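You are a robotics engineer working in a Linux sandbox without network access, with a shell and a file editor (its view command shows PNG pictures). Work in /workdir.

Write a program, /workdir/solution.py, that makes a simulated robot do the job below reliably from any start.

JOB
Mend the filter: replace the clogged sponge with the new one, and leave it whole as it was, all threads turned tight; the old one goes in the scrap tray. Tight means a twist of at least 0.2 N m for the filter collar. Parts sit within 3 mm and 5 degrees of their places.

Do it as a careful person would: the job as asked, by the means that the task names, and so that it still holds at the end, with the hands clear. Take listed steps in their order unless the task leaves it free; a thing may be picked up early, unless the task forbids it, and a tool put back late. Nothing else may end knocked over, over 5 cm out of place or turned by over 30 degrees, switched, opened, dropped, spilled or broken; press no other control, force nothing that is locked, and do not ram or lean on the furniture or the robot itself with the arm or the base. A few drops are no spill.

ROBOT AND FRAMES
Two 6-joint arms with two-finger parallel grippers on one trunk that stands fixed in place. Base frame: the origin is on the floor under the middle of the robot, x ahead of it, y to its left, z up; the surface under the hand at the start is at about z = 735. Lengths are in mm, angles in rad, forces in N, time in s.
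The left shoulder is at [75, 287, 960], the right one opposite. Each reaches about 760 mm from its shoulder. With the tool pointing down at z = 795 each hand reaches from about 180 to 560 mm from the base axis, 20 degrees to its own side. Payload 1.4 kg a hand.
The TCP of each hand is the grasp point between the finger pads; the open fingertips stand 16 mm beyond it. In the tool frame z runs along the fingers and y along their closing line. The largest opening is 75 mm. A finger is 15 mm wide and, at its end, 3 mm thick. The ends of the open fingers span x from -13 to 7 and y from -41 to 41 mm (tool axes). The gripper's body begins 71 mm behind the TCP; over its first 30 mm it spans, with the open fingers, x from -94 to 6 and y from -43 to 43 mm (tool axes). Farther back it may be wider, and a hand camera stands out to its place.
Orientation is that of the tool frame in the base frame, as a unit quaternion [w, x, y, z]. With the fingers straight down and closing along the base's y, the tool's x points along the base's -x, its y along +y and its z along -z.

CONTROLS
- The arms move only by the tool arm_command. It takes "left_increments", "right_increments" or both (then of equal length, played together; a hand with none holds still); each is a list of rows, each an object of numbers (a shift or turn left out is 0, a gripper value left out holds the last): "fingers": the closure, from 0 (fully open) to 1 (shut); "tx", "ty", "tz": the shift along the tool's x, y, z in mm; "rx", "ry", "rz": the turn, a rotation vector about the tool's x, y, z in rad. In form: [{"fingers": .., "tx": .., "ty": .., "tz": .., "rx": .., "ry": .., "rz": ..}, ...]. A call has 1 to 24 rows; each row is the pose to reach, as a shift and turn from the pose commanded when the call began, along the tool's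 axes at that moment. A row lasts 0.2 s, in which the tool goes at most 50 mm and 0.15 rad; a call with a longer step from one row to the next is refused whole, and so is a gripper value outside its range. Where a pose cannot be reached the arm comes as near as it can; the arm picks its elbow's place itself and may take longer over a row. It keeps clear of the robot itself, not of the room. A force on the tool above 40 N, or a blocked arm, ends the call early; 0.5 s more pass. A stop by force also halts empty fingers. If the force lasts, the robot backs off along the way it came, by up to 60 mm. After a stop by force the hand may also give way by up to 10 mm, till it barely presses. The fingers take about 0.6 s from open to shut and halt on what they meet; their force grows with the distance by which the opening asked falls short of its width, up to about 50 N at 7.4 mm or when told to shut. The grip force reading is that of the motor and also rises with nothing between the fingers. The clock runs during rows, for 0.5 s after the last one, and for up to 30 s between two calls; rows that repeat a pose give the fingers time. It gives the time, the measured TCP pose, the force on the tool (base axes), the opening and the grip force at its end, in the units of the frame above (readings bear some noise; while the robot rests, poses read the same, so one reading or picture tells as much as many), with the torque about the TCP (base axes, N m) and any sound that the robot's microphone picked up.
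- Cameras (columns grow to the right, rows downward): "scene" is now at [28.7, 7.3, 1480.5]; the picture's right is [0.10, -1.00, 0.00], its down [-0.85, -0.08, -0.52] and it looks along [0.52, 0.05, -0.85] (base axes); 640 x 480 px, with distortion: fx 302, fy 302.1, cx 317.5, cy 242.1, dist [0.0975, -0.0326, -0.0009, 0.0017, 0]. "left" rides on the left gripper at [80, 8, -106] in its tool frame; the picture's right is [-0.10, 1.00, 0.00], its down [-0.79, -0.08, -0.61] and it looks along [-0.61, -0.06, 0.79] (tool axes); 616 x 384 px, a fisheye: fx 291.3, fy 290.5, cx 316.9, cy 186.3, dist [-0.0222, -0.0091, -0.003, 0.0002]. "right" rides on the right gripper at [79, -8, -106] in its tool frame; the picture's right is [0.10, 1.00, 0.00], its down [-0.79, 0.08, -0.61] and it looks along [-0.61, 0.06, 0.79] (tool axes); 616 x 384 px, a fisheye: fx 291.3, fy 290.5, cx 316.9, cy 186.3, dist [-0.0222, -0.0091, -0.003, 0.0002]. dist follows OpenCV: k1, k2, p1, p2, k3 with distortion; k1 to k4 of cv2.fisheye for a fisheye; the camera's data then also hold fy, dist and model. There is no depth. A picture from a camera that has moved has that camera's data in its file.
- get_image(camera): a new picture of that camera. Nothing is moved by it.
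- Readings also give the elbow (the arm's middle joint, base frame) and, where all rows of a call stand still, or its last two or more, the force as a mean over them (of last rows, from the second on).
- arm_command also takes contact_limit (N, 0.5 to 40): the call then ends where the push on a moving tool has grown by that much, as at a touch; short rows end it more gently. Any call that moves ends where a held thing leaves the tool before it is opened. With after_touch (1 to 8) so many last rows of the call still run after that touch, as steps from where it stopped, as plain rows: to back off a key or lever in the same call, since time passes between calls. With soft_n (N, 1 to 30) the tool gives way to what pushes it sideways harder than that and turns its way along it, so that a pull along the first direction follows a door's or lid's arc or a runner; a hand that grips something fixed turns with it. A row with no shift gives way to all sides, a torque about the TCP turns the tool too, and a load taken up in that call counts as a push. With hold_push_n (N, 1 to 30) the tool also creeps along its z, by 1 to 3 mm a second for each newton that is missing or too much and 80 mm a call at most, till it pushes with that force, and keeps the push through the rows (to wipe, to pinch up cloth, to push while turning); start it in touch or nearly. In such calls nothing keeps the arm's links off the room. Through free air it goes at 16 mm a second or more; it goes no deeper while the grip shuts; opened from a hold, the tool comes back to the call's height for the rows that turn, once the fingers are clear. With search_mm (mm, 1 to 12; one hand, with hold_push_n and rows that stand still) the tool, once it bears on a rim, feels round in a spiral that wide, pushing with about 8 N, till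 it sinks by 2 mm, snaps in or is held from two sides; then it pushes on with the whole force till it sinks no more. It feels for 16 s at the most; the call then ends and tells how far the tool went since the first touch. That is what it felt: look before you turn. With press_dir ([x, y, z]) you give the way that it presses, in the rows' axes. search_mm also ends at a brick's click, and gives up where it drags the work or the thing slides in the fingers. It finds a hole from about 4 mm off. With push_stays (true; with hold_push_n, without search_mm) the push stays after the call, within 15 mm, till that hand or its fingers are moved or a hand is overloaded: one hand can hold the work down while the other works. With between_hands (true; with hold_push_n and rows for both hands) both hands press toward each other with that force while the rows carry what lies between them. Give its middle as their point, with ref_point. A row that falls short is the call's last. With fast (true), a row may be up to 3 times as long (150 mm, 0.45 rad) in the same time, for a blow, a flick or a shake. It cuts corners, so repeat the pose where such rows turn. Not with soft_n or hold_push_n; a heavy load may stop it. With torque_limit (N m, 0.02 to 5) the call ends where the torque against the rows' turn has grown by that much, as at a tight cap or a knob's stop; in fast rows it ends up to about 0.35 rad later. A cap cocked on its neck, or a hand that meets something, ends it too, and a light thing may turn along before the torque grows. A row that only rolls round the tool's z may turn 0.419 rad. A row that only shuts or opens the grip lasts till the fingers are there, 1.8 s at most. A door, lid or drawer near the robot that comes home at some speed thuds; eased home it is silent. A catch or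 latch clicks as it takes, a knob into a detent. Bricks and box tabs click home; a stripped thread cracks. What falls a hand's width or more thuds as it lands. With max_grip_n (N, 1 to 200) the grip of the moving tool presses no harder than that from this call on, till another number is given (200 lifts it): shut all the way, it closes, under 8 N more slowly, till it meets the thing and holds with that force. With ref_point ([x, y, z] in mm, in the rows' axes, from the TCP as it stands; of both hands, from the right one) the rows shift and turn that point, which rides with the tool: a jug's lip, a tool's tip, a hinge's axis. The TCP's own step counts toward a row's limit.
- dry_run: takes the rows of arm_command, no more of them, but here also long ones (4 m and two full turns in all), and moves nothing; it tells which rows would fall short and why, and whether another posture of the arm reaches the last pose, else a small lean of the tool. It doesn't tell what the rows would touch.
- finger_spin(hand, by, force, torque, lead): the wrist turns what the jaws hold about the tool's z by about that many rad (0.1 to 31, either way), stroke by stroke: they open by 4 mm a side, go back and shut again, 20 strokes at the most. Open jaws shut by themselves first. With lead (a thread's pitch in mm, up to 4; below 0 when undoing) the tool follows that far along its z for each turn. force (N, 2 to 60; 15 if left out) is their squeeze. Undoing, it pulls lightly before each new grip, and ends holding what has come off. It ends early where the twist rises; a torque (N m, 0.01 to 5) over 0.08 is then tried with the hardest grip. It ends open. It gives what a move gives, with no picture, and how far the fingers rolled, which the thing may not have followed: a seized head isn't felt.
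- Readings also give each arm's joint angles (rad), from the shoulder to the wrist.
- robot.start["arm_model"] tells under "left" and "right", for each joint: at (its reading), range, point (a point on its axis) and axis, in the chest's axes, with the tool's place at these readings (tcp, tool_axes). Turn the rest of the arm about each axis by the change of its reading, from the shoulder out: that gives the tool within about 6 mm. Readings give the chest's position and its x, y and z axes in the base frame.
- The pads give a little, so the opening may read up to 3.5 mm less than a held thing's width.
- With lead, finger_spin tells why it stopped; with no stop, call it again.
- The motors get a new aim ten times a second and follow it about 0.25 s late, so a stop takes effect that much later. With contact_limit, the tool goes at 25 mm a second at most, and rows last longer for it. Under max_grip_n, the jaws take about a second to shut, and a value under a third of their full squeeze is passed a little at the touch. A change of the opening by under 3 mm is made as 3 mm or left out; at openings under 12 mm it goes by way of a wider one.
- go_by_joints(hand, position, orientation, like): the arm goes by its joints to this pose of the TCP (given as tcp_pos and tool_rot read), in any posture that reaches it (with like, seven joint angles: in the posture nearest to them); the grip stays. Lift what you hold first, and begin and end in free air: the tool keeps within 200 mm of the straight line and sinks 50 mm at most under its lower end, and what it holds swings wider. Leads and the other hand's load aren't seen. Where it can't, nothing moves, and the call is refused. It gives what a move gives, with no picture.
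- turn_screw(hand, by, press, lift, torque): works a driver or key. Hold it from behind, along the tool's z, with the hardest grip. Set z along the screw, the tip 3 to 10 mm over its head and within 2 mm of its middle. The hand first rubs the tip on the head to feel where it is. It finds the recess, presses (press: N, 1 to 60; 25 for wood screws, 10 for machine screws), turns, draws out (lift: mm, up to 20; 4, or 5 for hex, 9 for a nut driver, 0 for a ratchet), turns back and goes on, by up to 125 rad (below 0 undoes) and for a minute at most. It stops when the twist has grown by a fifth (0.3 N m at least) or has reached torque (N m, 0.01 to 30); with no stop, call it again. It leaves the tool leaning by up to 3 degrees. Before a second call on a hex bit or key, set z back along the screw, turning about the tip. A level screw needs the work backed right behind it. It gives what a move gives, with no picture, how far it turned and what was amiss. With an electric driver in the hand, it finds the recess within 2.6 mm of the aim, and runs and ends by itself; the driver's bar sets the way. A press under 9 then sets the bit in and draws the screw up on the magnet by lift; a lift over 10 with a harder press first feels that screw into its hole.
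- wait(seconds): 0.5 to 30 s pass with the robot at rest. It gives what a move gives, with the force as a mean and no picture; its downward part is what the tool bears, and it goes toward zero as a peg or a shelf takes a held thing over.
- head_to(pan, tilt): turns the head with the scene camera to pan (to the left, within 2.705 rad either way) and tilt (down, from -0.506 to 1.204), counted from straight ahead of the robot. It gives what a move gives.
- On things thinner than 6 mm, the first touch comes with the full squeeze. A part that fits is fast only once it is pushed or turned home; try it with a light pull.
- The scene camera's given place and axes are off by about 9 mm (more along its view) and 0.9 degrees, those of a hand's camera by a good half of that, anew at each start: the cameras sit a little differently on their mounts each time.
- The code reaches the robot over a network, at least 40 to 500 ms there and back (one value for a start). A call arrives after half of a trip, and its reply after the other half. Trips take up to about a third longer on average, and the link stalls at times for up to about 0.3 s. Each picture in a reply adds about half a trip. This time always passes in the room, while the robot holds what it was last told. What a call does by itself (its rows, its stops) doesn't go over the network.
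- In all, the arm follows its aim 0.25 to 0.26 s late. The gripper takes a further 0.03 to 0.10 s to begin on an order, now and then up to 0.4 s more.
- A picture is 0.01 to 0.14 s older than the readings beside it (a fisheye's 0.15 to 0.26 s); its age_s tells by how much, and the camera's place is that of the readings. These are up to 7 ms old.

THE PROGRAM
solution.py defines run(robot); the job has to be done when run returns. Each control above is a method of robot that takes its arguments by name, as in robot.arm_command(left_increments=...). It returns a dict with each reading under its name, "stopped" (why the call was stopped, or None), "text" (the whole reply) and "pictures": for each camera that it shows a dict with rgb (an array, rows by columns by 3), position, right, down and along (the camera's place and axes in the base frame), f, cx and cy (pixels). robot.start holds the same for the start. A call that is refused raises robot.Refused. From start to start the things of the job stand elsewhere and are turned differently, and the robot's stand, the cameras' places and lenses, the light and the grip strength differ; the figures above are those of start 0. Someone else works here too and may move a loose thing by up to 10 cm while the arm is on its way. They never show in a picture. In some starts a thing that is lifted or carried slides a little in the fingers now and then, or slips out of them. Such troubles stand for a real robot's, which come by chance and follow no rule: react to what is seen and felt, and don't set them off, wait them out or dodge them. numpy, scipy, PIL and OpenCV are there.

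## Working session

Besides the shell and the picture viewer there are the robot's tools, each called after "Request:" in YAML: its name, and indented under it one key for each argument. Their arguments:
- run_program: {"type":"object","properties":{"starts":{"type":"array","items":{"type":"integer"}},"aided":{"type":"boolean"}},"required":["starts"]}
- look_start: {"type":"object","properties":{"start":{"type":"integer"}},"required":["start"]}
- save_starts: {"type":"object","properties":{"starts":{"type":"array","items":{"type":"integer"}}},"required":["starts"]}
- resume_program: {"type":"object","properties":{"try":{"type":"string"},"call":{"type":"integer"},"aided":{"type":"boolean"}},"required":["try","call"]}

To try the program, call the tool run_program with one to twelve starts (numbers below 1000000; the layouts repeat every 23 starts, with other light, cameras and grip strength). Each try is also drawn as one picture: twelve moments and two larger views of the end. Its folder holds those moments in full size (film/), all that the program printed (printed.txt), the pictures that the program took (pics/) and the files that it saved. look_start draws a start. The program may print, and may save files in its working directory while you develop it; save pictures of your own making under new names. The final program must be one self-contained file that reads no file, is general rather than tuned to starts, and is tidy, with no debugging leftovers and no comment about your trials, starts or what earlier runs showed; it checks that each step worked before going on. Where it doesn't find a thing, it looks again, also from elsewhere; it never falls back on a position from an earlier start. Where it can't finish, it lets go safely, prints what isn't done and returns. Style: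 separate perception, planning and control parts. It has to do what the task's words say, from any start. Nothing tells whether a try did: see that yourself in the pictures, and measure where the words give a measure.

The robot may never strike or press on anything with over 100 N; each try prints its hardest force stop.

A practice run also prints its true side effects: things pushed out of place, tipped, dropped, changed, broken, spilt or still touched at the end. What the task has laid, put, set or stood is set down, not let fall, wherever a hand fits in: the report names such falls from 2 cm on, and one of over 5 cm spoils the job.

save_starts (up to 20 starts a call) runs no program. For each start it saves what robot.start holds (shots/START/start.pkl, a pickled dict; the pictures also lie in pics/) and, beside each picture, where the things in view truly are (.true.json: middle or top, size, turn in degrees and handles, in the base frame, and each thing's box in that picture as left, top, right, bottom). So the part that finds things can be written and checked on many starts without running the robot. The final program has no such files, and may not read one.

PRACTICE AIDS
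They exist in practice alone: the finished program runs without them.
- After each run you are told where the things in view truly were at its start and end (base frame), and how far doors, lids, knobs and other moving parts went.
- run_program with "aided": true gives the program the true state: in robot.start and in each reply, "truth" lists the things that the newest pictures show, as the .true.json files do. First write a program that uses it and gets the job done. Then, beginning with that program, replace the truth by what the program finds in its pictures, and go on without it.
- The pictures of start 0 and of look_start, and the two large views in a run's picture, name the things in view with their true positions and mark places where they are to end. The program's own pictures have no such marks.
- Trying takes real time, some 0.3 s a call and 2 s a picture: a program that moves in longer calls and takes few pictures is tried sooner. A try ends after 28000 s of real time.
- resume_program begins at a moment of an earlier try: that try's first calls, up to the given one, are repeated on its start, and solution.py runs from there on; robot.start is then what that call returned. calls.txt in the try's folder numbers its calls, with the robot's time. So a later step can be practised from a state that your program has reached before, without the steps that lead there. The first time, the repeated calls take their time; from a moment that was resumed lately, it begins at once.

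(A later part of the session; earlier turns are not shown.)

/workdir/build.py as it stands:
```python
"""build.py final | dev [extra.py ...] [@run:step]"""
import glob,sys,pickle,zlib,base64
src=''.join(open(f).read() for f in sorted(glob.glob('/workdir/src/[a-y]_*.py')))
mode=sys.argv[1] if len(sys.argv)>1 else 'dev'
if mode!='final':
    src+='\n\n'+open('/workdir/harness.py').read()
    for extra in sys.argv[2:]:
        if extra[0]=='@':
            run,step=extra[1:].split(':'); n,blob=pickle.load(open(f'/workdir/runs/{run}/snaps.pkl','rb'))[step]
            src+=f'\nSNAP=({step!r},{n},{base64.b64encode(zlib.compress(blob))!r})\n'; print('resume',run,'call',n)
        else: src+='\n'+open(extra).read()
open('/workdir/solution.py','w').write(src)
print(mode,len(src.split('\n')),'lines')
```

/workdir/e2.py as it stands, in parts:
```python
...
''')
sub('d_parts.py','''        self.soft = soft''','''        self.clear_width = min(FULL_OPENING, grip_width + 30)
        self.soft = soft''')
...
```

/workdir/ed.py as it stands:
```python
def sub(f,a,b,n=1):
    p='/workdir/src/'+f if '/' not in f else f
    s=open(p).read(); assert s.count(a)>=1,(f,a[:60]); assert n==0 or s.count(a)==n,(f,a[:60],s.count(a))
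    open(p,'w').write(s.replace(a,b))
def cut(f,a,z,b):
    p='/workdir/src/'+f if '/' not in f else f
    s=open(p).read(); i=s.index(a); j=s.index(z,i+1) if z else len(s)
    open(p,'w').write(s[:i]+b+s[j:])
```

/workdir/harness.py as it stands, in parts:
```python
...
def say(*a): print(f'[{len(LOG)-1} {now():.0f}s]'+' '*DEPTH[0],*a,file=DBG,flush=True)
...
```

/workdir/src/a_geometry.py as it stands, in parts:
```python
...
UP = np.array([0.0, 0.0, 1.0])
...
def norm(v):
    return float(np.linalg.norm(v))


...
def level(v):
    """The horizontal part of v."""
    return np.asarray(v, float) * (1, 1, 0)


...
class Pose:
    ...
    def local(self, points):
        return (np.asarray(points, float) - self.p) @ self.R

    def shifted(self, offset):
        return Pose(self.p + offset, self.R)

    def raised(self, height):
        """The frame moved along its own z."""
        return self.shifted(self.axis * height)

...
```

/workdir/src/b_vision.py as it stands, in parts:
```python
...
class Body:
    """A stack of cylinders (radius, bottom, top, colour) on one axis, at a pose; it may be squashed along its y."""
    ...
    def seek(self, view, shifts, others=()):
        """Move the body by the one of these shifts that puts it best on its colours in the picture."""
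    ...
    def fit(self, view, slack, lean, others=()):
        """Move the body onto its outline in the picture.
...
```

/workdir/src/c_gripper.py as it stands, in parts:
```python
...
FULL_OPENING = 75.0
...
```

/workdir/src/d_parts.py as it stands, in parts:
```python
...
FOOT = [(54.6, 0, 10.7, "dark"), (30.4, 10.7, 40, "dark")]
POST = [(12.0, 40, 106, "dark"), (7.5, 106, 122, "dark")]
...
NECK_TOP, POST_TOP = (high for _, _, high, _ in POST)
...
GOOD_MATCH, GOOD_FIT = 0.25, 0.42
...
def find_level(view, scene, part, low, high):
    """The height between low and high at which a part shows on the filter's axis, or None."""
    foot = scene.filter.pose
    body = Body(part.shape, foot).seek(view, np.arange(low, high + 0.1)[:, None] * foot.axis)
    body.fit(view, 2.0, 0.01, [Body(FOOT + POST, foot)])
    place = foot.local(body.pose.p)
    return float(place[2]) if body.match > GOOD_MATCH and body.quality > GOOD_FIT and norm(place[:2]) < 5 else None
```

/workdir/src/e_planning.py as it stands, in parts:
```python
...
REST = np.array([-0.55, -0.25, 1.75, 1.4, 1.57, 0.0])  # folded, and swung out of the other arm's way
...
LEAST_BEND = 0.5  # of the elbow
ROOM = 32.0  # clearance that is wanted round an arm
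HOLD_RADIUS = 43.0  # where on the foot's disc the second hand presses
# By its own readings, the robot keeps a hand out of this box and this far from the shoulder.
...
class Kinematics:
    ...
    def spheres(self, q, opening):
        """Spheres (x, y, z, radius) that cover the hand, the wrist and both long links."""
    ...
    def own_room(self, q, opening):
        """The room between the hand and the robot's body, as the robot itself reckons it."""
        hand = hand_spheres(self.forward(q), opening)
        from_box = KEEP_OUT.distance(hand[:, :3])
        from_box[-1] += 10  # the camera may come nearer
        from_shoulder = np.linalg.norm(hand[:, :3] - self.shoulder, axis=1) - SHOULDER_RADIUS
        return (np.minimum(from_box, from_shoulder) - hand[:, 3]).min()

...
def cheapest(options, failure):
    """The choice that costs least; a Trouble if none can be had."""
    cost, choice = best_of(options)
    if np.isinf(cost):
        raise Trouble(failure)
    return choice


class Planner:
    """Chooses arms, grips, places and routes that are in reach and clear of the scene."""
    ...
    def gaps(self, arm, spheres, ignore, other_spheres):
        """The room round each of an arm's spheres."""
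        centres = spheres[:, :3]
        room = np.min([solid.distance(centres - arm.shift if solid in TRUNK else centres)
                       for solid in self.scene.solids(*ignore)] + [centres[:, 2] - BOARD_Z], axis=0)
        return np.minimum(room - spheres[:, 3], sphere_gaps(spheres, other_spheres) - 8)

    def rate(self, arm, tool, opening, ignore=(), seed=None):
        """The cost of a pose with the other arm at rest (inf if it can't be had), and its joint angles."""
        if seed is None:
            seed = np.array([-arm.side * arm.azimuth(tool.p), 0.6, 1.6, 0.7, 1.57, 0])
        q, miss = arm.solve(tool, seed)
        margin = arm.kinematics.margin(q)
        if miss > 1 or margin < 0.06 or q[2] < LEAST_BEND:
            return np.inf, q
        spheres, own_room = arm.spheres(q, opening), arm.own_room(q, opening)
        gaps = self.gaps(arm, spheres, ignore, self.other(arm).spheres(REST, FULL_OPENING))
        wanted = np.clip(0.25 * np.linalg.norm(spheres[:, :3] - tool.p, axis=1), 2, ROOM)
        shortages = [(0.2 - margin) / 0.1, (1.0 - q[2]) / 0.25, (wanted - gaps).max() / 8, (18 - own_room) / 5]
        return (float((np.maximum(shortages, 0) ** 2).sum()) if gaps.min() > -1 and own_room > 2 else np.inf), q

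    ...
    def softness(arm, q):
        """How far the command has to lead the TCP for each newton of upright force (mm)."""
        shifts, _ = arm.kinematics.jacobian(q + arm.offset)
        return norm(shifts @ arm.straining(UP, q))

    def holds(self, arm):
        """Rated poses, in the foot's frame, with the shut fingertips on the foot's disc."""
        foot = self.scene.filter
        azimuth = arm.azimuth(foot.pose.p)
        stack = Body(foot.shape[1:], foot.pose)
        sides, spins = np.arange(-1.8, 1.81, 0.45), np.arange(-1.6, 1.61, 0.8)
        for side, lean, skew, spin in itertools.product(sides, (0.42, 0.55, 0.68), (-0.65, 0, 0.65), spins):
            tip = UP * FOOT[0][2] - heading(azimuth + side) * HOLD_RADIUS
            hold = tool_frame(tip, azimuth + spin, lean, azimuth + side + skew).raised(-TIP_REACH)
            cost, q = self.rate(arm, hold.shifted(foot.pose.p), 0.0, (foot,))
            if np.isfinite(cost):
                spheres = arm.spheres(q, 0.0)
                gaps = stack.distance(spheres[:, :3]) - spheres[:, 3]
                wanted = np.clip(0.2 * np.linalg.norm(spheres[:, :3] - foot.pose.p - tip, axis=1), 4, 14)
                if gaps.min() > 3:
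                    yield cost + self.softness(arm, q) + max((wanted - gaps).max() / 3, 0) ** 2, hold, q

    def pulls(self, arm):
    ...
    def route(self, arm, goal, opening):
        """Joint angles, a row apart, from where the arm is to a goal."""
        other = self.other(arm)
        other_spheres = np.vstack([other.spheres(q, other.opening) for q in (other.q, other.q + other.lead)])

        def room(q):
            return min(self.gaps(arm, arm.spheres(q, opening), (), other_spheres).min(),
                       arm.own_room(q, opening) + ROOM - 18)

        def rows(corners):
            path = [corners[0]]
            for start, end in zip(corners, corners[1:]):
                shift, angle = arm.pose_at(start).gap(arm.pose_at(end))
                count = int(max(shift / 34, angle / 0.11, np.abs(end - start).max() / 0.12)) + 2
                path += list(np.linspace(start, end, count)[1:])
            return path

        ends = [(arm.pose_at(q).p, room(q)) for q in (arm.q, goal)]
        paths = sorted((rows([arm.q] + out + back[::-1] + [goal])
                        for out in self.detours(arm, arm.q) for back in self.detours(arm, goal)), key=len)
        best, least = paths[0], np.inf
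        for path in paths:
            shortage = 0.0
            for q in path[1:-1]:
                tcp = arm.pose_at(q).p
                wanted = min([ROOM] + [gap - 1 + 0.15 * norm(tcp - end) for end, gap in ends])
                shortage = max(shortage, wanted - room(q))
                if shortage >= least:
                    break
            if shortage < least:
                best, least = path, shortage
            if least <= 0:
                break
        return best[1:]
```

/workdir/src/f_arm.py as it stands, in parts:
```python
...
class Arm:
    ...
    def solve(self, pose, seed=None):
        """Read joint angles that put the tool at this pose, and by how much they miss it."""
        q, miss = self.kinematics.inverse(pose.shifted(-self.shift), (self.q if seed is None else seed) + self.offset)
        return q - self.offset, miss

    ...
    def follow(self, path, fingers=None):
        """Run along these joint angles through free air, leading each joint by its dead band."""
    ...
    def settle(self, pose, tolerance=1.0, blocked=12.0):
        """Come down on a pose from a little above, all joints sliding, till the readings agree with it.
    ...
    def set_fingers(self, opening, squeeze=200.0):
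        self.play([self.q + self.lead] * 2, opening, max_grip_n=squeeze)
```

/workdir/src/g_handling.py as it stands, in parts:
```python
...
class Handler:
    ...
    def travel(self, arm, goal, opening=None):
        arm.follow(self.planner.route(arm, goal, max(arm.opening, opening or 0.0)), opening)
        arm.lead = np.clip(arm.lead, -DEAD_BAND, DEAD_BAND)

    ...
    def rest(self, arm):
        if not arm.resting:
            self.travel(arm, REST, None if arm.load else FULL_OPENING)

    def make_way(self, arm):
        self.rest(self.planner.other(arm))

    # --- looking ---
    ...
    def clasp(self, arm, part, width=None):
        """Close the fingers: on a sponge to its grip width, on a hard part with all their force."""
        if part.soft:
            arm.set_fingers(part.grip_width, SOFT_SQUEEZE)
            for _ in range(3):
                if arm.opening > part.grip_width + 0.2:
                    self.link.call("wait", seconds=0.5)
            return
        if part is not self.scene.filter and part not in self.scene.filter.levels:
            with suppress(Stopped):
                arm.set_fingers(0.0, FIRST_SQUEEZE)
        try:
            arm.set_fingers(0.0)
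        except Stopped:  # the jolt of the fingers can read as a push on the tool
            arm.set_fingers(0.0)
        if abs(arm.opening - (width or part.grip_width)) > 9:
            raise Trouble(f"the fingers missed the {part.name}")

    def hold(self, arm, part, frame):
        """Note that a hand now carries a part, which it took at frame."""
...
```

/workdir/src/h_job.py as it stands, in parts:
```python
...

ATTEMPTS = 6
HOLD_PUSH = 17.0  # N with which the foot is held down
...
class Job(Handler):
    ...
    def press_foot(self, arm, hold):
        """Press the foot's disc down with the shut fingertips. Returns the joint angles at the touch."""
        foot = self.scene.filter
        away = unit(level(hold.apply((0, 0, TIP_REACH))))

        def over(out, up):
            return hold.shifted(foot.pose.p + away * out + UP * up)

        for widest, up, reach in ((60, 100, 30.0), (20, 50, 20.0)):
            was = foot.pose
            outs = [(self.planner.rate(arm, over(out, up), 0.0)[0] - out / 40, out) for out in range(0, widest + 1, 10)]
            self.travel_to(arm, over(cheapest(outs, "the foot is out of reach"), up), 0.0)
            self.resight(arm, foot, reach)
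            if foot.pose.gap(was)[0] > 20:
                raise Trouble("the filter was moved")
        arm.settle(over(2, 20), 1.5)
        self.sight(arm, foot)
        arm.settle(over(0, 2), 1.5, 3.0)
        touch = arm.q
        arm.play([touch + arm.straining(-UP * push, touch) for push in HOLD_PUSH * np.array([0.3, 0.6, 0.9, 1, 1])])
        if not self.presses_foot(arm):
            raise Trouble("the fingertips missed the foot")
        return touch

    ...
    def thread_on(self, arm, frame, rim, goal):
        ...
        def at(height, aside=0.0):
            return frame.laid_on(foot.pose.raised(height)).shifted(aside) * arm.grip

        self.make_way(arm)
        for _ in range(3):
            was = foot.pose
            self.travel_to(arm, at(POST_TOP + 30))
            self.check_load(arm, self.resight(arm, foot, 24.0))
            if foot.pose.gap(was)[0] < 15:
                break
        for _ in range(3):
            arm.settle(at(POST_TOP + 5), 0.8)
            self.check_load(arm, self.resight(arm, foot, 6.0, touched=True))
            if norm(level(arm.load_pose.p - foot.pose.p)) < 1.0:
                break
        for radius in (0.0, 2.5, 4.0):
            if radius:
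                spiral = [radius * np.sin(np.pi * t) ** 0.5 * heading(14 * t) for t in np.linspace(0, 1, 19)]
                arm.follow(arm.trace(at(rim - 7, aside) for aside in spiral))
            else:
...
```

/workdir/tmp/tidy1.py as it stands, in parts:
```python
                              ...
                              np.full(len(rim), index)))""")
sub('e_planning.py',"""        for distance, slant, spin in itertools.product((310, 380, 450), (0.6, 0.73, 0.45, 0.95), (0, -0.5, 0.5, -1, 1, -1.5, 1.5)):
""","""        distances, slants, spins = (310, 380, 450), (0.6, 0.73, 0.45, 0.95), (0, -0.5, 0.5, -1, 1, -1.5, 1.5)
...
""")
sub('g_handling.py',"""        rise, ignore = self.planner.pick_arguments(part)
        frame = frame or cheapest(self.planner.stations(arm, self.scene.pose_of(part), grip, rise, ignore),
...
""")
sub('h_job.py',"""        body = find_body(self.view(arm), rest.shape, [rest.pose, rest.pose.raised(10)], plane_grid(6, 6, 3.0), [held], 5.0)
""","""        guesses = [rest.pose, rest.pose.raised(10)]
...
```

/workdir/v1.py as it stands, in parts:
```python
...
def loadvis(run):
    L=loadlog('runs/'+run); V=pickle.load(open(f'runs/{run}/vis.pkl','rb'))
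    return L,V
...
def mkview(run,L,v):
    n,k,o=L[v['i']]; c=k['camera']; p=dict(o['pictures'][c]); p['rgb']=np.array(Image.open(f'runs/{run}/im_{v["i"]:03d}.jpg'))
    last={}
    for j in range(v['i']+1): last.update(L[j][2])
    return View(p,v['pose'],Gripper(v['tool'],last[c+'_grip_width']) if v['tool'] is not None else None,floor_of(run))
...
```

```bash
cd /workdir && cat > t_level2.py <<'EOF'
from v1 import *
def lv(view,scene,part,low,high):
    foot=scene.filter.pose; out=[]
    rough=Body(part.shape, foot).seek(view, np.arange(low, high + 0.1)[:, None] * foot.axis)
    occ=[Body(FOOT+POST,foot)]
    a=Body(part.shape,rough.pose).fit(view,2.0,0.01,occ)
    b=Body(part.detail,rough.pose).fit(view,2.0,0.01,occ)
    c=max((Body(part.detail,foot.raised(h)).fit(view,2.0,0.01,occ) for h in np.arange(low,high,3.0)),key=lambda b:b.quality)
    for x in (a,b,c):
        p=foot.local(x.pose.p); out+=[p[2],norm(p[:2]),x.quality]
    return [foot.local(rough.pose.p)[2],rough.match]+out
np.set_printoptions(precision=2,suppress=True,linewidth=200)
for f in sorted(glob.glob('runs/02[4-9]*/vis.pkl')):
    run=f.split('/')[1]; L,V=loadvis(run)
    for v in V:
        if v['name']!='find_level': continue
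        (scene,part,low,high),k=pickle.loads(v['args'])
        if part.name!='lift tube' or run.startswith('026'): continue
        print(run,v['i'],np.array(lv(mkview(run,L,v),scene,part,low,high)))
EOF
./py t_level2.py
```

```text
024_start70 372 [115.     0.68 109.69   0.27   0.78 111.17   0.86   0.81 110.44   0.56   0.81]
024_start72 332 [114.     0.77 108.31   0.88   0.84 110.28   0.42   0.83 109.67   0.43   0.83]
024_start77 321 [112.     0.61 109.05   1.44   0.79 110.76   1.73   0.79 109.87   1.55   0.8 ]
024_start79 306 [114.     0.8  109.03   0.46   0.85 111.01   0.95   0.83 109.52   0.51   0.83]
024_start80 390 [113.     0.75 107.33   0.76   0.86 109.36   0.5    0.82 108.55   0.29   0.83]
024_start83 308 [105.     0.58 106.91   0.61   0.76 108.84   0.23   0.8  110.47   0.89   0.8 ]
024_start85 318 [112.     0.72 108.02   1.24   0.79 110.02   1.21   0.77 109.8    1.18   0.77]
024_start87 369 [114.     0.8  108.39   0.56   0.83 110.51   0.59   0.8  109.11   0.22   0.8 ]
024_start89 364 [114.     0.7  107.99   1.42   0.82 110.02   1.23   0.81 108.9    1.31   0.81]
025_start101 347 [110.     0.46 108.02   0.48   0.74 109.75   0.55   0.75 109.39   0.4    0.75]
025_start104 334 [114.     0.76 110.25   0.56   0.81 111.89   1.38   0.76 110.21   0.71   0.77]
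025_start105 313 [115.     0.73 109.36   0.78   0.81 110.91   0.85   0.82 110.64   0.81   0.82]
025_start107 321 [114.     0.81 109.3    0.32   0.84 111.16   0.72   0.81 109.79   0.25   0.82]
025_start109 319 [113.     0.75 109.57   0.37   0.78 111.05   0.83   0.77 109.73   0.46   0.78]
025_start111 406 [114.     0.62 108.13   1.15   0.78 110.23   0.89   0.79 108.51   1.05   0.81]
025_start113 327 [113.     0.74 109.12   1.19   0.82 110.8    1.7    0.79 109.61   1.4    0.79]
025_start114 341 [112.     0.74 108.33   1.4    0.85 110.4    1.56   0.81 109.57   1.44   0.82]
025_start96 332 [105.     0.69 107.63   0.87   0.81 109.43   0.27   0.8  112.27   1.36   0.8 ]
025_start98 337 [114.     0.74 109.42   0.67   0.82 111.28   1.44   0.8  108.91   0.51   0.8 ]
025_start99 347 [113.     0.77 108.75   1.11   0.84 110.73   1.41   0.8  109.61   1.17   0.8 ]
027_start115 441 [114.     0.75 108.9    1.03   0.82 110.56   1.33   0.8  109.28   1.12   0.81]
027_start116 419 [120.     0.67 113.8    2.2    0.66 116.92   3.49   0.62 109.22   1.19   0.81]
027_start116 450 [116.     0.7  109.04   1.06   0.81 110.77   1.26   0.81 110.04   1.09   0.82]
027_start117 327 [114.     0.76 109.13   0.88   0.84 111.07   1.37   0.82 111.07   1.37   0.82]
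027_start118 341 [113.     0.78 108.68   1.11   0.84 110.62   1.46   0.82 110.84   1.51   0.82]
027_start120 335 [113.     0.66 108.51   1.54   0.8  110.45   1.73   0.8  109.31   1.62   0.8 ]
027_start121 340 [114.     0.78 108.54   0.81   0.82 110.53   0.91   0.82 108.32   0.93   0.82]
027_start126 355 [114.     0.73 108.81   1.08   0.85 110.64   1.29   0.83 109.44   1.09   0.83]
027_start128 318 [111.     0.66 107.53   1.23   0.77 109.26   1.11   0.78 108.78   1.08   0.78]
027_start132 311 [113.     0.75 109.64   0.34   0.77 111.32   1.03   0.76 110.84   0.84   0.76]
027_start133 341 [113.     0.8  108.06   0.65   0.84 109.96   1.07   0.81 108.84   0.76   0.81]
027_start134 365 [115.     0.62 110.06   0.99   0.75 111.64   0.12   0.75 110.35   0.83   0.76]
027_start136 337 [114.     0.77 109.03   1.15   0.82 110.86   1.42   0.78 109.6    1.24   0.79]
```

```bash
cd /workdir && cat > t_level3.py <<'EOF'
from v1 import *
TN={'collar':'filter collar'}; MID={'collar':8,'lift tube':43}
def lv(view,scene,part,low,high):
    foot=scene.filter.pose; out=[]
    rough=Body(part.shape, foot).seek(view, np.arange(low, high + 0.1)[:, None] * foot.axis)
    occ=[Body(FOOT+POST,foot)]
    fits=[Body(part.shape,rough.pose.raised(h)).fit(view,2.0,0.01,occ) for h in (0,-5,5)]
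    for x in (fits[0],max(fits[:2],key=lambda b:b.quality),max(fits,key=lambda b:b.quality)):
        p=foot.local(x.pose.p); out+=[p[2],x.quality]
    return out
np.set_printoptions(precision=2,suppress=True,linewidth=200); rows={}
for f in sorted(glob.glob('runs/02[4-9]*/vis.pkl'))[int(sys.argv[1])::2]:
    run=f.split('/')[1]; L,V=loadvis(run)
    for v in V:
        if v['name']!='find_level' or run.startswith('026'): continue
        (scene,part,low,high),k=pickle.loads(v['args'])
        r=np.array(lv(mkview(run,L,v),scene,part,low,high))
        T={t['name']:t for t in v['truth'] or []}; n=TN.get(part.name,part.name)
        true=T[n]['centre'][2]-744-MID.get(part.name,25) if n in T else np.nan
        if np.ptp(r[::2])>1.2: print(run,v['i'],part.name,true,r)
        if r[1]>0.42: rows.setdefault(part.name,[]).append(r[::2]-true)
for n,A in rows.items():
    A=np.array(A); print(n,len(A),'mean',np.nanmean(A,0),'sd',np.nanstd(A,0),'min',np.nanmin(A,0),'max',np.nanmax(A,0))
EOF
(./py t_level3.py 0 > tmp/l0.txt 2>&1 & ./py t_level3.py 1 > tmp/l1.txt 2>&1; wait); cat tmp/l0.txt tmp/l1.txt
```

```text
024_start70 372 lift tube 108.0 [109.69   0.78 108.32   0.79 108.32   0.79]
024_start74 150 clogged sponge 40.0 [41.34  0.82 39.84  0.85 39.84  0.85]
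024_start74 152 new sponge 0.0 [116.7    0.15 116.7    0.15 119.62   0.16]
024_start74 222 new sponge 23.0 [37.14  0.14 33.04  0.14 42.28  0.17]
024_start80 103 collar 97.0 [97.94  0.62 96.69  0.65 96.69  0.65]
024_start85 318 lift tube 108.0 [108.02   0.79 106.65   0.8  106.65   0.8 ]
025_start105 313 lift tube 108.0 [109.36   0.81 107.83   0.82 107.83   0.82]
025_start109 274 collar 90.0 [90.98  0.64 89.6   0.66 89.6   0.66]
025_start109 319 lift tube 108.0 [109.57   0.78 108.14   0.78 108.14   0.78]
025_start113 327 lift tube 108.0 [109.12   0.82 107.7    0.82 107.7    0.82]
025_start98 337 lift tube 108.0 [109.42   0.82 108.03   0.83 108.03   0.83]
027_start116 419 lift tube nan [113.8    0.66 108.46   0.81 108.46   0.81]
027_start118 341 lift tube nan [108.68   0.84 107.41   0.85 107.41   0.85]
027_start121 63 collar nan [91.54  0.66 91.54  0.66 92.75  0.66]
027_start121 274 collar nan [90.58  0.66 89.32  0.68 91.72  0.68]
027_start121 340 lift tube nan [108.54   0.82 107.15   0.83 107.15   0.83]
027_start133 279 collar nan [90.37  0.63 88.92  0.63 88.92  0.63]
027_start133 291 collar nan [89.75  0.63 88.35  0.63 90.98  0.63]
027_start133 341 lift tube nan [108.06   0.84 106.77   0.85 106.77   0.85]
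027_start136 337 lift tube nan [109.03   0.82 107.81   0.82 107.81   0.82]
collar 232 mean [0.84 0.42 0.5 ] sd [0.69 0.84 0.9 ] min [-1.28 -1.7  -1.7 ] max [2.44 2.44 2.95]
new sponge 17 mean [0.94 0.72 0.72] sd [0.45 0.51 0.51] min [0.51 0.28 0.28] max [2.14 2.14 2.14]
lift tube 18 mean [ 0.65 -0.3  -0.3 ] sd [0.82 0.74 0.74] min [-0.67 -1.56 -1.56] max [1.69 1.05 1.05]
clogged sponge 1 mean [ 1.34 -0.16 -0.16] sd [0. 0. 0.] min [ 1.34 -0.16 -0.16] max [ 1.34 -0.16 -0.16]
024_start79 306 lift tube 108.0 [109.03   0.85 107.62   0.85 107.62   0.85]
024_start83 308 lift tube 108.0 [106.91   0.76 106.91   0.76 108.53   0.76]
024_start87 262 collar 95.0 [95.22  0.56 95.22  0.56 96.46  0.58]
024_start87 275 collar 93.0 [90.89  0.51 86.76  0.51 94.24  0.55]
024_start87 288 collar 92.0 [91.72  0.58 91.72  0.58 93.35  0.6 ]
024_start90 179 collar 6.0 [112.11   0.16 108.54   0.19 108.54   0.19]
024_start90 184 collar 6.0 [103.94   0.14  98.53   0.14 107.54   0.15]
025_start104 228 collar 96.0 [93.76  0.62 93.76  0.62 95.43  0.63]
025_start104 240 collar 94.0 [92.65  0.6  92.65  0.6  94.03  0.62]
025_start104 253 collar 92.0 [89.6   0.6  89.6   0.6  91.75  0.61]
025_start104 266 collar 91.0 [88.37  0.63 88.37  0.63 90.9   0.64]
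025_start104 282 collar 90.0 [88.7   0.65 88.7   0.65 90.04  0.65]
025_start104 334 lift tube 108.0 [110.25   0.81 108.87   0.82 108.87   0.82]
025_start107 219 collar 96.0 [94.52  0.63 94.52  0.63 95.78  0.64]
025_start107 231 collar 94.0 [92.83  0.59 92.83  0.59 94.13  0.6 ]
025_start107 289 collar 90.0 [88.25  0.57 88.25  0.57 90.87  0.6 ]
025_start107 321 lift tube 108.0 [109.3    0.84 108.03   0.85 108.03   0.85]
025_start97 198 new sponge 0.0 [118.83   0.12 118.83   0.12 123.88   0.15]
025_start97 243 new sponge 0.0 [118.55   0.14 118.55   0.14 121.7    0.15]
025_start99 247 collar 96.0 [94.87  0.54 94.87  0.54 96.53  0.58]
025_start99 259 collar 94.0 [91.84  0.52 87.79  0.53 93.92  0.55]
025_start99 347 lift tube 108.0 [108.75   0.84 107.49   0.84 107.49   0.84]
027_start115 179 new sponge nan [118.28   0.1  118.28   0.1  124.84   0.11]
027_start115 441 lift tube nan [108.9    0.82 107.59   0.83 107.59   0.83]
027_start117 68 collar nan [92.3   0.67 91.39  0.68 93.1   0.68]
027_start117 110 collar nan [99.57  0.66 98.36  0.68 98.36  0.68]
027_start117 327 lift tube nan [109.13   0.84 107.68   0.84 107.68   0.84]
027_start120 335 lift tube nan [108.51   0.8  107.24   0.81 107.24   0.81]
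027_start126 103 collar nan [96.59  0.7  95.2   0.7  95.2   0.7 ]
027_start132 93 collar nan [97.86  0.72 97.23  0.73 98.7   0.73]
027_start132 311 lift tube nan [109.64   0.77 108.25   0.78 108.25   0.78]
collar 221 mean [0.61 0.22 0.57] sd [1.01 1.2  0.82] min [-2.63 -6.24 -1.24] max [2.93 2.62 2.62]
new sponge 15 mean [0.49 0.35 0.35] sd [0.55 0.64 0.64] min [-0.04 -0.24 -0.24] max [1.91 1.91 1.91]
lift tube 15 mean [ 0.6  -0.48 -0.29] sd [0.86 0.58 0.61] min [-1.09 -1.09 -1.07] max [2.25 0.87 0.87]
```

```bash
cd /workdir && cat > tmp/e27.py <<'EOF'
import sys; sys.path.insert(0,'/workdir')
from ed import *
sub('d_parts.py',"""    body = Body(part.shape, foot).seek(view, np.arange(low, high + 0.1)[:, None] * foot.axis)
    body.fit(view, 2.0, 0.01, [Body(FOOT + POST, foot)])
    place = foot.local(body.pose.p)
    return float(place[2]) if body.match > GOOD_MATCH and""","""    rough = Body(part.shape, foot).seek(view, np.arange(low, high + 0.1)[:, None] * foot.axis)
    body = max((Body(part.shape, rough.pose.raised(rise)).fit(view, 2.0, 0.01, [Body(FOOT + POST, foot)])
                for rise in (0, -5, 5)), key=lambda body: body.quality)
    place = foot.local(body.pose.p)
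    return float(place[2]) if rough.match > GOOD_MATCH and""")
sub('h_job.py',"ATTEMPTS = 6","ATTEMPTS = 10")
sub('h_job.py',"arm.settle(at(POST_TOP + 5), 0.8)","arm.settle(at(POST_TOP + (11 if arm.load.soft else 5)), 0.8)")
sub('e_planning.py','''        """Joint angles, a row apart, from where the arm is to a goal."""''',
'''        """Joint angles, a row apart, from where the arm is to a goal, rated by the room (mm) that they lack."""''')
sub('e_planning.py',"        return best[1:]","        return least, best[1:]")
sub('g_handling.py',"arm.follow(self.planner.route(arm, goal, max(arm.opening, opening or 0.0)), opening)",
"arm.follow(self.planner.route(arm, goal, max(arm.opening, opening or 0.0))[1], opening)")
sub('g_handling.py',"""            self.travel(arm, REST, None if arm.load else FULL_OPENING)

    def make_way(self, arm):
        self.rest(self.planner.other(arm))
""","""            self.travel(arm, REST)

    def make_way(self, arm):
        \"\"\"Put the other arm to rest. If that one is hemmed in, this one gets out of its way first.\"\"\"
        other = self.planner.other(arm)
        if not (arm.resting or other.resting) and self.planner.route(other, REST, other.opening)[0] > 4:
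            self.rest(arm)
        self.rest(other)
""")
EOF
./py tmp/e27.py && ./py lint.py && awk 'length>120{print FILENAME":"FNR": "$0}' src/*.py
cat > tmp/route_patch.py <<'EOF'
EOF
cat >> harness.py <<'EOF'
_route=Planner.route
def route(self,arm,goal,opening):
    o=_route(self,arm,goal,opening)
    if o[0]>2: say('route',arm.name,'short %.1f'%o[0],'rest' if goal is REST else '')
    return o
Planner.route=route
EOF
seq 0 22 | xargs -P 2 -I{} ./py mock.py {} 2>&1 | sort -n | cut -c1-110; grep "route" tmp/mock*.txt | cut -c1-100
```

```text
unused const _
unused const _
unused const _
0 sim 537s cpu 25s calls 272 troubles 0 worst (-1, 'filter', 'right', 18) own (98, 108) q3 0.74 {'new sponge':
1 sim 556s cpu 30s calls 287 troubles 0 worst (-1, 'filter', 'right', 33) own (35, 122) q3 0.86 {'new sponge':
2 sim 545s cpu 25s calls 276 troubles 0 worst (0, 'filter', 'left', 20) own (7, 31) q3 0.99 {'new sponge': 40.
3 sim 541s cpu 28s calls 274 troubles 0 worst (0, 'filter', 'left', 18) own (8, 12) q3 1.06 {'new sponge': 40.
4 sim 541s cpu 26s calls 276 troubles 0 worst (0, 'filter', 'left', 26) own (41, 165) q3 0.97 {'new sponge': 4
5 sim 535s cpu 26s calls 275 troubles 0 worst (0, 'filter', 'left', 27) own (13, 181) q3 1.07 {'new sponge': 4
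6 sim 533s cpu 29s calls 272 troubles 0 worst (-1, 'filter', 'right', 18) own (21, 49) q3 1.24 {'new sponge': 
7 sim 541s cpu 24s calls 275 troubles 0 worst (0, 'filter', 'right', 18) own (32, 12) q3 1.00 {'new sponge': 4
8 sim 522s cpu 20s calls 270 troubles 0 worst (0, 'filter', 'right', 26) own (65, 35) q3 0.93 {'new sponge': 4
9 sim 541s cpu 21s calls 274 troubles 0 worst (0, 'filter', 'right', 26) own (36, 35) q3 0.89 {'new sponge': 4
10 sim 535s cpu 27s calls 274 troubles 0 worst (-1, 'filter', 'left', 18) own (37, 12) q3 0.71 {'new sponge': 
11 sim 564s cpu 40s calls 295 troubles 0 worst (-1, 'filter', 'right', 18) own (65, 35) q3 0.75 {'new sponge':
12 sim 549s cpu 29s calls 276 troubles 0 worst (-1, 'filter', 'left', 19) own (33, 13) q3 0.92 {'new sponge': 
13 sim 541s cpu 31s calls 275 troubles 0 worst (-1, 'filter', 'left', 18) own (57, 167) q3 0.86 {'new sponge':
14 sim 542s cpu 26s calls 276 troubles 0 worst (-1, 'filter', 'left', 18) own (30, 108) q3 0.88 {'new sponge':
15 sim 532s cpu 20s calls 273 troubles 0 worst (-1, 'filter', 'right', 18) own (19, 160) q3 0.72 {'new sponge'
16 sim 538s cpu 24s calls 274 troubles 0 worst (-1, 'filter', 'left', 18) own (30, 163) q3 0.90 {'new sponge':
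17 sim 549s cpu 24s calls 278 troubles 0 worst (0, 'filter', 'left', 20) own (7, 31) q3 1.20 {'new sponge': 40
18 sim 549s cpu 26s calls 283 troubles 0 worst (0, 'filter', 'right', 26) own (99,) q3 0.83 {'new sponge': 40.
19 sim 564s cpu 27s calls 289 troubles 0 worst (-1, 'filter', 'right', 34) own (38, 52) q3 0.85 {'new sponge':
20 sim 539s cpu 23s calls 273 troubles 0 worst (-1, 'filter', 'right', 18) own (56, 12) q3 0.71 {'new sponge':
21 sim 542s cpu 26s calls 275 troubles 0 worst (0, 'filter', 'left', 18) own (9, 12) q3 0.88 {'new sponge': 40
22 sim 537s cpu 27s calls 274 troubles 0 worst (-1, 'filter', 'left', 18) own (54, 12) q3 0.78 {'new sponge': 
tmp/mock10.txt:[30 52s]   route left short 6.3 rest
tmp/mock12.txt:[31 62s]   route left short 38.3 rest
tmp/mock13.txt:[31 57s]   route left short 20.9 rest
tmp/mock16.txt:[30 56s]   route left short 28.6 rest
tmp/mock17.txt:[32 63s]   route left short 24.1 rest
tmp/mock2.txt:[32 62s]   route left short 16.3 rest
tmp/mock21.txt:[30 57s]   route left short 17.4 rest
tmp/mock22.txt:[30 55s]   route left short 24.4 rest
tmp/mock3.txt:[30 56s]   route left short 13.6 rest
tmp/mock7.txt:[19 37s]   route left short 2.9 
tmp/mock7.txt:[30 56s]   route right short 7.1 rest
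```

```bash
cd /workdir && grep -h "= tug" tmp/mock{0..22}.txt | sed -E 's/ +/ /g' | cut -c1-120 > tmp/holds_a.txt; cat > tmp/e28.py <<'EOF'
import sys; sys.path.insert(0,'/workdir')
from ed import *
sub('e_planning.py',"""            return min(self.gaps(arm, arm.spheres(q, opening), (), other_spheres).min(),
                       arm.own_room(q, opening) + ROOM - 18)
""","""            return np.array([self.gaps(arm, arm.spheres(q, opening), (), other_spheres).min(),
                             arm.own_room(q, opening)])
""")
sub('e_planning.py',"""                wanted = min([ROOM] + [gap - 1 + 0.15 * norm(tcp - end) for end, gap in ends])
                shortage = max(shortage, wanted - room(q))
""","""                wanted = np.min([(ROOM, OWN_ROOM)] + [gap - 1 + 0.15 * norm(tcp - end) for end, gap in ends], axis=0)
                shortage = max(shortage, *(wanted - room(q)))
""")
sub('e_planning.py',"""ROOM = 32.0  # clearance that is wanted round an arm
""","""ROOM, OWN_ROOM = 32.0, 18.0  # clearance that is wanted round an arm, and between a hand and the robot's body
""")
sub('e_planning.py',"(wanted - gaps).max() / 8, (18 - own_room) / 5]","(wanted - gaps).max() / 8, (OWN_ROOM - own_room) / 5]")
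sub('e_planning.py',"""                if gaps.min() > 3:
                    yield cost + self.softness(arm, q) + max((wanted - gaps).max() / 3, 0) ** 2, hold, q
""","""                leaving = arm.solve(hold.shifted(foot.pose.p + 0.6 * level(hold.p) + UP * 20), q)[0]
                shortages = [(wanted - gaps).max() / 3, (OWN_ROOM - arm.own_room(leaving, 0.0)) / 5]
                if gaps.min() > 3:
                    yield cost + self.softness(arm, q) + (np.maximum(shortages, 0) ** 2).sum(), hold, q
""")
EOF
./py tmp/e28.py; awk 'length>120{print FILENAME":"FNR": "$0}' src/*.py
seq 0 22 | xargs -P 2 -I{} ./py mock.py {} 2>&1 | sort -n | cut -c1-110; grep "route" tmp/mock*.txt | cut -c1-100; grep -h "= tug" tmp/mock{0..22}.txt | sed -E 's/ +/ /g' | cut -c1-120 > tmp/holds_b.txt; diff tmp/holds_a.txt tmp/holds_b.txt
```

```text
0 sim 537s cpu 25s calls 272 troubles 0 worst (-1, 'filter', 'right', 18) own (98, 108) q3 0.74 {'new sponge':
1 sim 556s cpu 29s calls 287 troubles 0 worst (-1, 'filter', 'right', 33) own (35, 122) q3 0.86 {'new sponge':
2 sim 534s cpu 25s calls 273 troubles 0 worst (-1, 'filter', 'left', 19) own (64, 36) q3 0.99 {'new sponge': 4
3 sim 541s cpu 31s calls 274 troubles 0 worst (0, 'filter', 'left', 18) own (8, 12) q3 1.06 {'new sponge': 40.
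4 sim 541s cpu 30s calls 276 troubles 0 worst (0, 'filter', 'left', 26) own (41, 165) q3 0.97 {'new sponge': 4
5 sim 535s cpu 29s calls 275 troubles 0 worst (0, 'filter', 'left', 27) own (13, 181) q3 1.07 {'new sponge': 4
6 sim 533s cpu 29s calls 272 troubles 0 worst (-1, 'filter', 'right', 18) own (21, 49) q3 1.24 {'new sponge': 
7 sim 541s cpu 23s calls 275 troubles 0 worst (0, 'filter', 'right', 18) own (32, 12) q3 1.00 {'new sponge': 4
8 sim 522s cpu 22s calls 270 troubles 0 worst (0, 'filter', 'right', 26) own (65, 35) q3 0.93 {'new sponge': 4
9 sim 541s cpu 24s calls 274 troubles 0 worst (0, 'filter', 'right', 26) own (36, 35) q3 0.89 {'new sponge': 4
10 sim 535s cpu 28s calls 274 troubles 0 worst (-1, 'filter', 'left', 18) own (37, 12) q3 0.71 {'new sponge': 
11 sim 564s cpu 39s calls 295 troubles 0 worst (-1, 'filter', 'right', 18) own (65, 35) q3 0.75 {'new sponge':
12 sim 549s cpu 30s calls 276 troubles 0 worst (-1, 'filter', 'left', 19) own (33, 13) q3 0.92 {'new sponge': 
13 sim 541s cpu 32s calls 275 troubles 0 worst (-1, 'filter', 'left', 18) own (57, 167) q3 0.86 {'new sponge':
14 sim 542s cpu 26s calls 276 troubles 0 worst (-1, 'filter', 'left', 18) own (30, 108) q3 0.88 {'new sponge':
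15 sim 532s cpu 23s calls 273 troubles 0 worst (-1, 'filter', 'right', 18) own (19, 160) q3 0.72 {'new sponge'
16 sim 538s cpu 29s calls 274 troubles 0 worst (-1, 'filter', 'left', 18) own (30, 163) q3 0.90 {'new sponge':
17 sim 547s cpu 28s calls 277 troubles 0 worst (0, 'filter', 'right', 18) own (3, 12) q3 1.02 {'new sponge': 4
18 sim 549s cpu 30s calls 283 troubles 0 worst (0, 'filter', 'right', 26) own (99,) q3 0.83 {'new sponge': 40.
19 sim 564s cpu 30s calls 289 troubles 0 worst (-1, 'filter', 'right', 34) own (38, 52) q3 0.85 {'new sponge':
20 sim 539s cpu 27s calls 273 troubles 0 worst (-1, 'filter', 'right', 18) own (56, 12) q3 0.71 {'new sponge':
21 sim 532s cpu 27s calls 273 troubles 0 worst (-1, 'filter', 'left', 18) own (64, 35) q3 0.88 {'new sponge': 
22 sim 537s cpu 27s calls 274 troubles 0 worst (-1, 'filter', 'left', 18) own (54, 12) q3 0.78 {'new sponge': 
tmp/mock10.txt:[30 52s]   route left short 6.3 rest
tmp/mock12.txt:[31 62s]   route left short 38.3 rest
tmp/mock13.txt:[31 57s]   route left short 20.9 rest
tmp/mock16.txt:[30 56s]   route left short 28.6 rest
tmp/mock17.txt:[30 57s]   route right short 44.3 rest
tmp/mock22.txt:[30 55s]   route left short 24.4 rest
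tmp/mock3.txt:[30 56s]   route left short 13.6 rest
tmp/mock7.txt:[19 37s]   route left short 2.9 
tmp/mock7.txt:[30 56s]   route right short 7.1 rest
3c3
< [11 24s] = tug(list) (left, [-49.5 2.3 25.3]/[23.3 -1.1], [335. -82. 852.]/[0. 0.], [-3.5 0. 72. ]/[10.3 0. ])
---
> [11 24s] = tug(list) (left, [-2.9 51.3 23.1]/[-16.5 -32. ], [335. -82. 852.]/[0. 0.], [-3.5 0. 72. ]/[10.3 0. ])
18c18
< [11 25s] = tug(list) (left, [-49.5 0.6 25.3]/[23.4 -0.3], [332. -52. 852.]/[0. 0.], [-3.5 0. 72. ]/[10.3 0. ])
---
> [11 25s] = tug(list) (right, [-46.9 11.6 25.3]/[ 16.1 -16.9], [332. -52. 852.]/[0. 0.], [-3.5 0. 72. ]/[16.9 0. ])
22c22
< [11 25s] = tug(list) (left, [-49.5 2.1 25.3]/[23.3 -1. ], [343. -90. 852.]/[0. 0.], [-3.5 0. 72. ]/[10.3 0. ])
---
> [11 25s] = tug(list) (left, [-3. 51.3 23.1]/[-16.4 -32.1], [343. -90. 852.]/[0. 0.], [-3.5 0. 72. ]/[10.3 0. ])
```

```bash
cd /workdir && sed -E 's/ +/ /g' tmp/mock17.txt | head -24 | cut -c1-170; sed -E 's/ +/ /g' tmp/mock3.txt | head -22 | tail -12 | cut -c1-170
```

```text
[0 0s] find_filter()
[6 12s] = spot(View, filter) True None -> [332. -52. 744.]/[0. 0.]
[6 12s] = spot(View, new sponge) True None -> [ 456. -115. 744.]/[0. 0.]
[6 12s] tray [468. 96. 744.]/[0. 0.] 1.00 
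[6 12s] remove_tube()
[6 12s] pull_tube()
[6 12s] inspect(left, filter)
[8 17s] = sight(left, filter, 135.00) ok Body([332. -52. 744.]/[0. 0.] m0.80 q0.80) -> [332. -52. 744.] sh[-0. 0.] 
[8 17s] inspect(right, filter)
[11 25s] = sight(right, filter, 135.00) ok Body([332. -52. 744.]/[0. 0.] m0.80 q0.80) -> [332. -52. 744.] sh[-0. -0.] 
[11 25s] = tug(list) (right, [-46.9 11.6 25.3]/[ 16.1 -16.9], [332. -52. 852.]/[0. 0.], [-3.5 0. 72. ]/[16.9 0. ])
[11 25s] press_foot(right, [-46.9 11.6 25.3]/[ 16.1 -16.9])
[13 29s] = sight(right, filter, 30.00, False, View) ok Body([332. -52. 744.]/[0. 0.] m0.80 q0.80) -> [332. -52. 744.] sh[-0. -0.] 
[15 31s] = sight(right, filter, 20.00, False, View) ok Body([332. -52. 744.]/[0. 0.] m0.80 q0.80) -> [332. -52. 744.] sh[-0. -0.] 
[16 34s] = settle([283.1 -40.1 789.3]/[ 16.1 -16.9], 1.50) err [-0.1 0.1 -0.4] 0.001
[17 34s] = sight(right, filter) ok Body([332. -52. 744.]/[0. 0.] m0.80 q0.80) -> [332. -52. 744.] sh[-0. -0.] 
[18 36s] = settle([285.1 -40.4 771.3]/[ 16.1 -16.9], 1.50, 3.00) err [ 0. -0. 0.] 0.000
[19 38s] = press_foot r [285.1 -40.3 771.5] F[0 0 0] T[0 0 0] w0.0 g0 
[21 44s] = sight(left, filter, 24.00) ok Body([332. -52. 744.]/[0. 0.] m0.80 q0.80) -> [332. -52. 744.] sh[-0. 0.] 
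[23 48s] = settle([332.5 -48.5 924. ]/[ -2.4 -16.8], 1.50) err [-0. -0.1 -0.1] 0.001
[24 48s] = sight(left, filter, 6.00) ok Body([332. -52. 744.]/[0. 0.] m0.80 q0.80) -> [332. -52. 744.] sh[-0. 0.] 
[25 49s] = clasp(left, lift tube) l [332.5 -48.7 923.9] F[0 0 0] T[0 0 0] w20.0 g0
[26 52s] TEXT ['heard: pop']
[26 52s] two l [332.4 -48.7 969.1] F[0 0 0] T[0 0 0] w20.0 g0 r [285.1 -40.3 771.5] F[0 0 0] T[0 0 0] w0.0 g0 
[11 25s] = tug(list) (left, [-49.4 3.1 25.3]/[23.3 -1.5], [ 346. -112. 852.]/[0. 0.], [-3.5 0. 72. ]/[10.3 0. ])
[11 25s] press_foot(left, [-49.4 3.1 25.3]/[23.3 -1.5])
[13 28s] = sight(left, filter, 30.00, False, View) ok Body([ 346. -112. 744.]/[0. 0.] m0.80 q0.80) -> [ 346. -112. 744.] sh[-0. 0.] 
[15 31s] = sight(left, filter, 20.00, False, View) ok Body([ 346. -112. 744.]/[0. 0.] m0.80 q0.80) -> [ 346. -112. 744.] sh[-0. 0.] 
[16 33s] = settle([ 294.6 -108.7 789.3]/[23.3 -1.5], 1.50) err [-0.3 0.1 -0.5] 0.001
[17 34s] = sight(left, filter) ok Body([ 346. -112. 744.]/[0. 0.] m0.80 q0.80) -> [ 346. -112. 744.] sh[-0. 0.] 
[18 36s] = settle([ 296.6 -108.9 771.3]/[23.3 -1.5], 1.50, 3.00) err [0. 0. 0.] 0.000
[19 38s] = press_foot l [ 296.6 -109. 771.5] F[0 0 0] T[0 0 0] w0.0 g0 
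[21 43s] = sight(right, filter, 24.00) ok Body([ 346. -112. 744.]/[0. 0.] m0.80 q0.80) -> [ 346. -112. 744.] sh[-0. -0.] 
[23 47s] = settle([ 344.1 -114.9 924. ]/[5.7 8.5], 1.50) err [-0. 0.1 -0.3] 0.001
[24 47s] = sight(right, filter, 6.00) ok Body([ 346. -112. 744.]/[0. 0.] m0.80 q0.80) -> [ 346. -112. 744.] sh[-0. -0.] 
[25 48s] = clasp(right, lift tube) r [ 344. -114.8 923.7] F[0 0 0] T[0 0 0] w20.0 g0
```

```bash
cd /workdir && cat > tmp/e29.py <<'EOF'
import sys; sys.path.insert(0,'/workdir')
from ed import *
sub('h_job.py',"""        for widest, up, reach in ((60, 100, 30.0), (20, 50, 20.0)):
""","""        arm.set_fingers(0.0)
        for widest, up, reach in ((60, 100, 30.0), (20, 50, 20.0)):
""")
sub('h_job.py',"""over(cheapest(outs, "the foot is out of reach"), up), 0.0)""","""over(cheapest(outs, "the foot is out of reach"), up))""")
EOF
./py tmp/e29.py; for s in 17 3 2 21; do echo $s; done | xargs -P 2 -I{} ./py mock.py {} 2>&1 | sort -n | cut -c1-110; grep "route" tmp/mock{17,3,2,21}.txt | cut -c1-100
for s in 0 3 6 9; do echo $s; done | xargs -P 2 -I{} ./py mock.py {} drop:new drop:collar 2>&1 | sort -n | cut -c1-200
```

```text
2 sim 535s cpu 23s calls 274 troubles 0 worst (-1, 'filter', 'left', 20) own (64, 37) q3 0.99 {'new sponge': 4
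3 sim 542s cpu 30s calls 275 troubles 0 worst (0, 'filter', 'left', 19) own (17, 30) q3 1.06 {'new sponge': 40
17 sim 548s cpu 25s calls 278 troubles 0 worst (0, 'filter', 'right', 19) own (28, 13) q3 1.02 {'new sponge': 
21 sim 533s cpu 24s calls 274 troubles 0 worst (-1, 'filter', 'left', 19) own (64, 36) q3 0.88 {'new sponge': 
tmp/mock17.txt:[31 58s]   route right short 44.3 rest
tmp/mock3.txt:[31 57s]   route left short 13.6 rest
0 sim 678s cpu 53s calls 349 troubles 2 worst (-1, 'filter', 'right', 19) own (64, 218) q3 0.74 {'new sponge': 40.0, 'collar': 90.0, 'lift tube': 108.0} tray [ 0.1 -0.1]
3 sim 688s cpu 63s calls 351 troubles 2 worst (0, 'filter', 'left', 19) own (17, 30) q3 0.97 {'new sponge': 40.0, 'collar': 90.0, 'lift tube': 108.0} tray [ 0.1 -0. ]
6 sim 653s cpu 62s calls 346 troubles 2 worst (-1, 'filter', 'right', 19) own (21, 50) q3 0.76 {'new sponge': 40.0, 'collar': 90.0, 'lift tube': 108.0} tray [ 0.  -0.1]
9 sim 672s cpu 62s calls 350 troubles 2 worst (0, 'filter', 'right', 27) own (27, 218) q3 0.89 {'new sponge': 40.0, 'collar': 90.0, 'lift tube': 108.0} tray [-0.  -0.1]
```

```bash
cd /workdir && ./py build.py dev && cp -r src old/src_run028
```

```text
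dev 2522 lines
```

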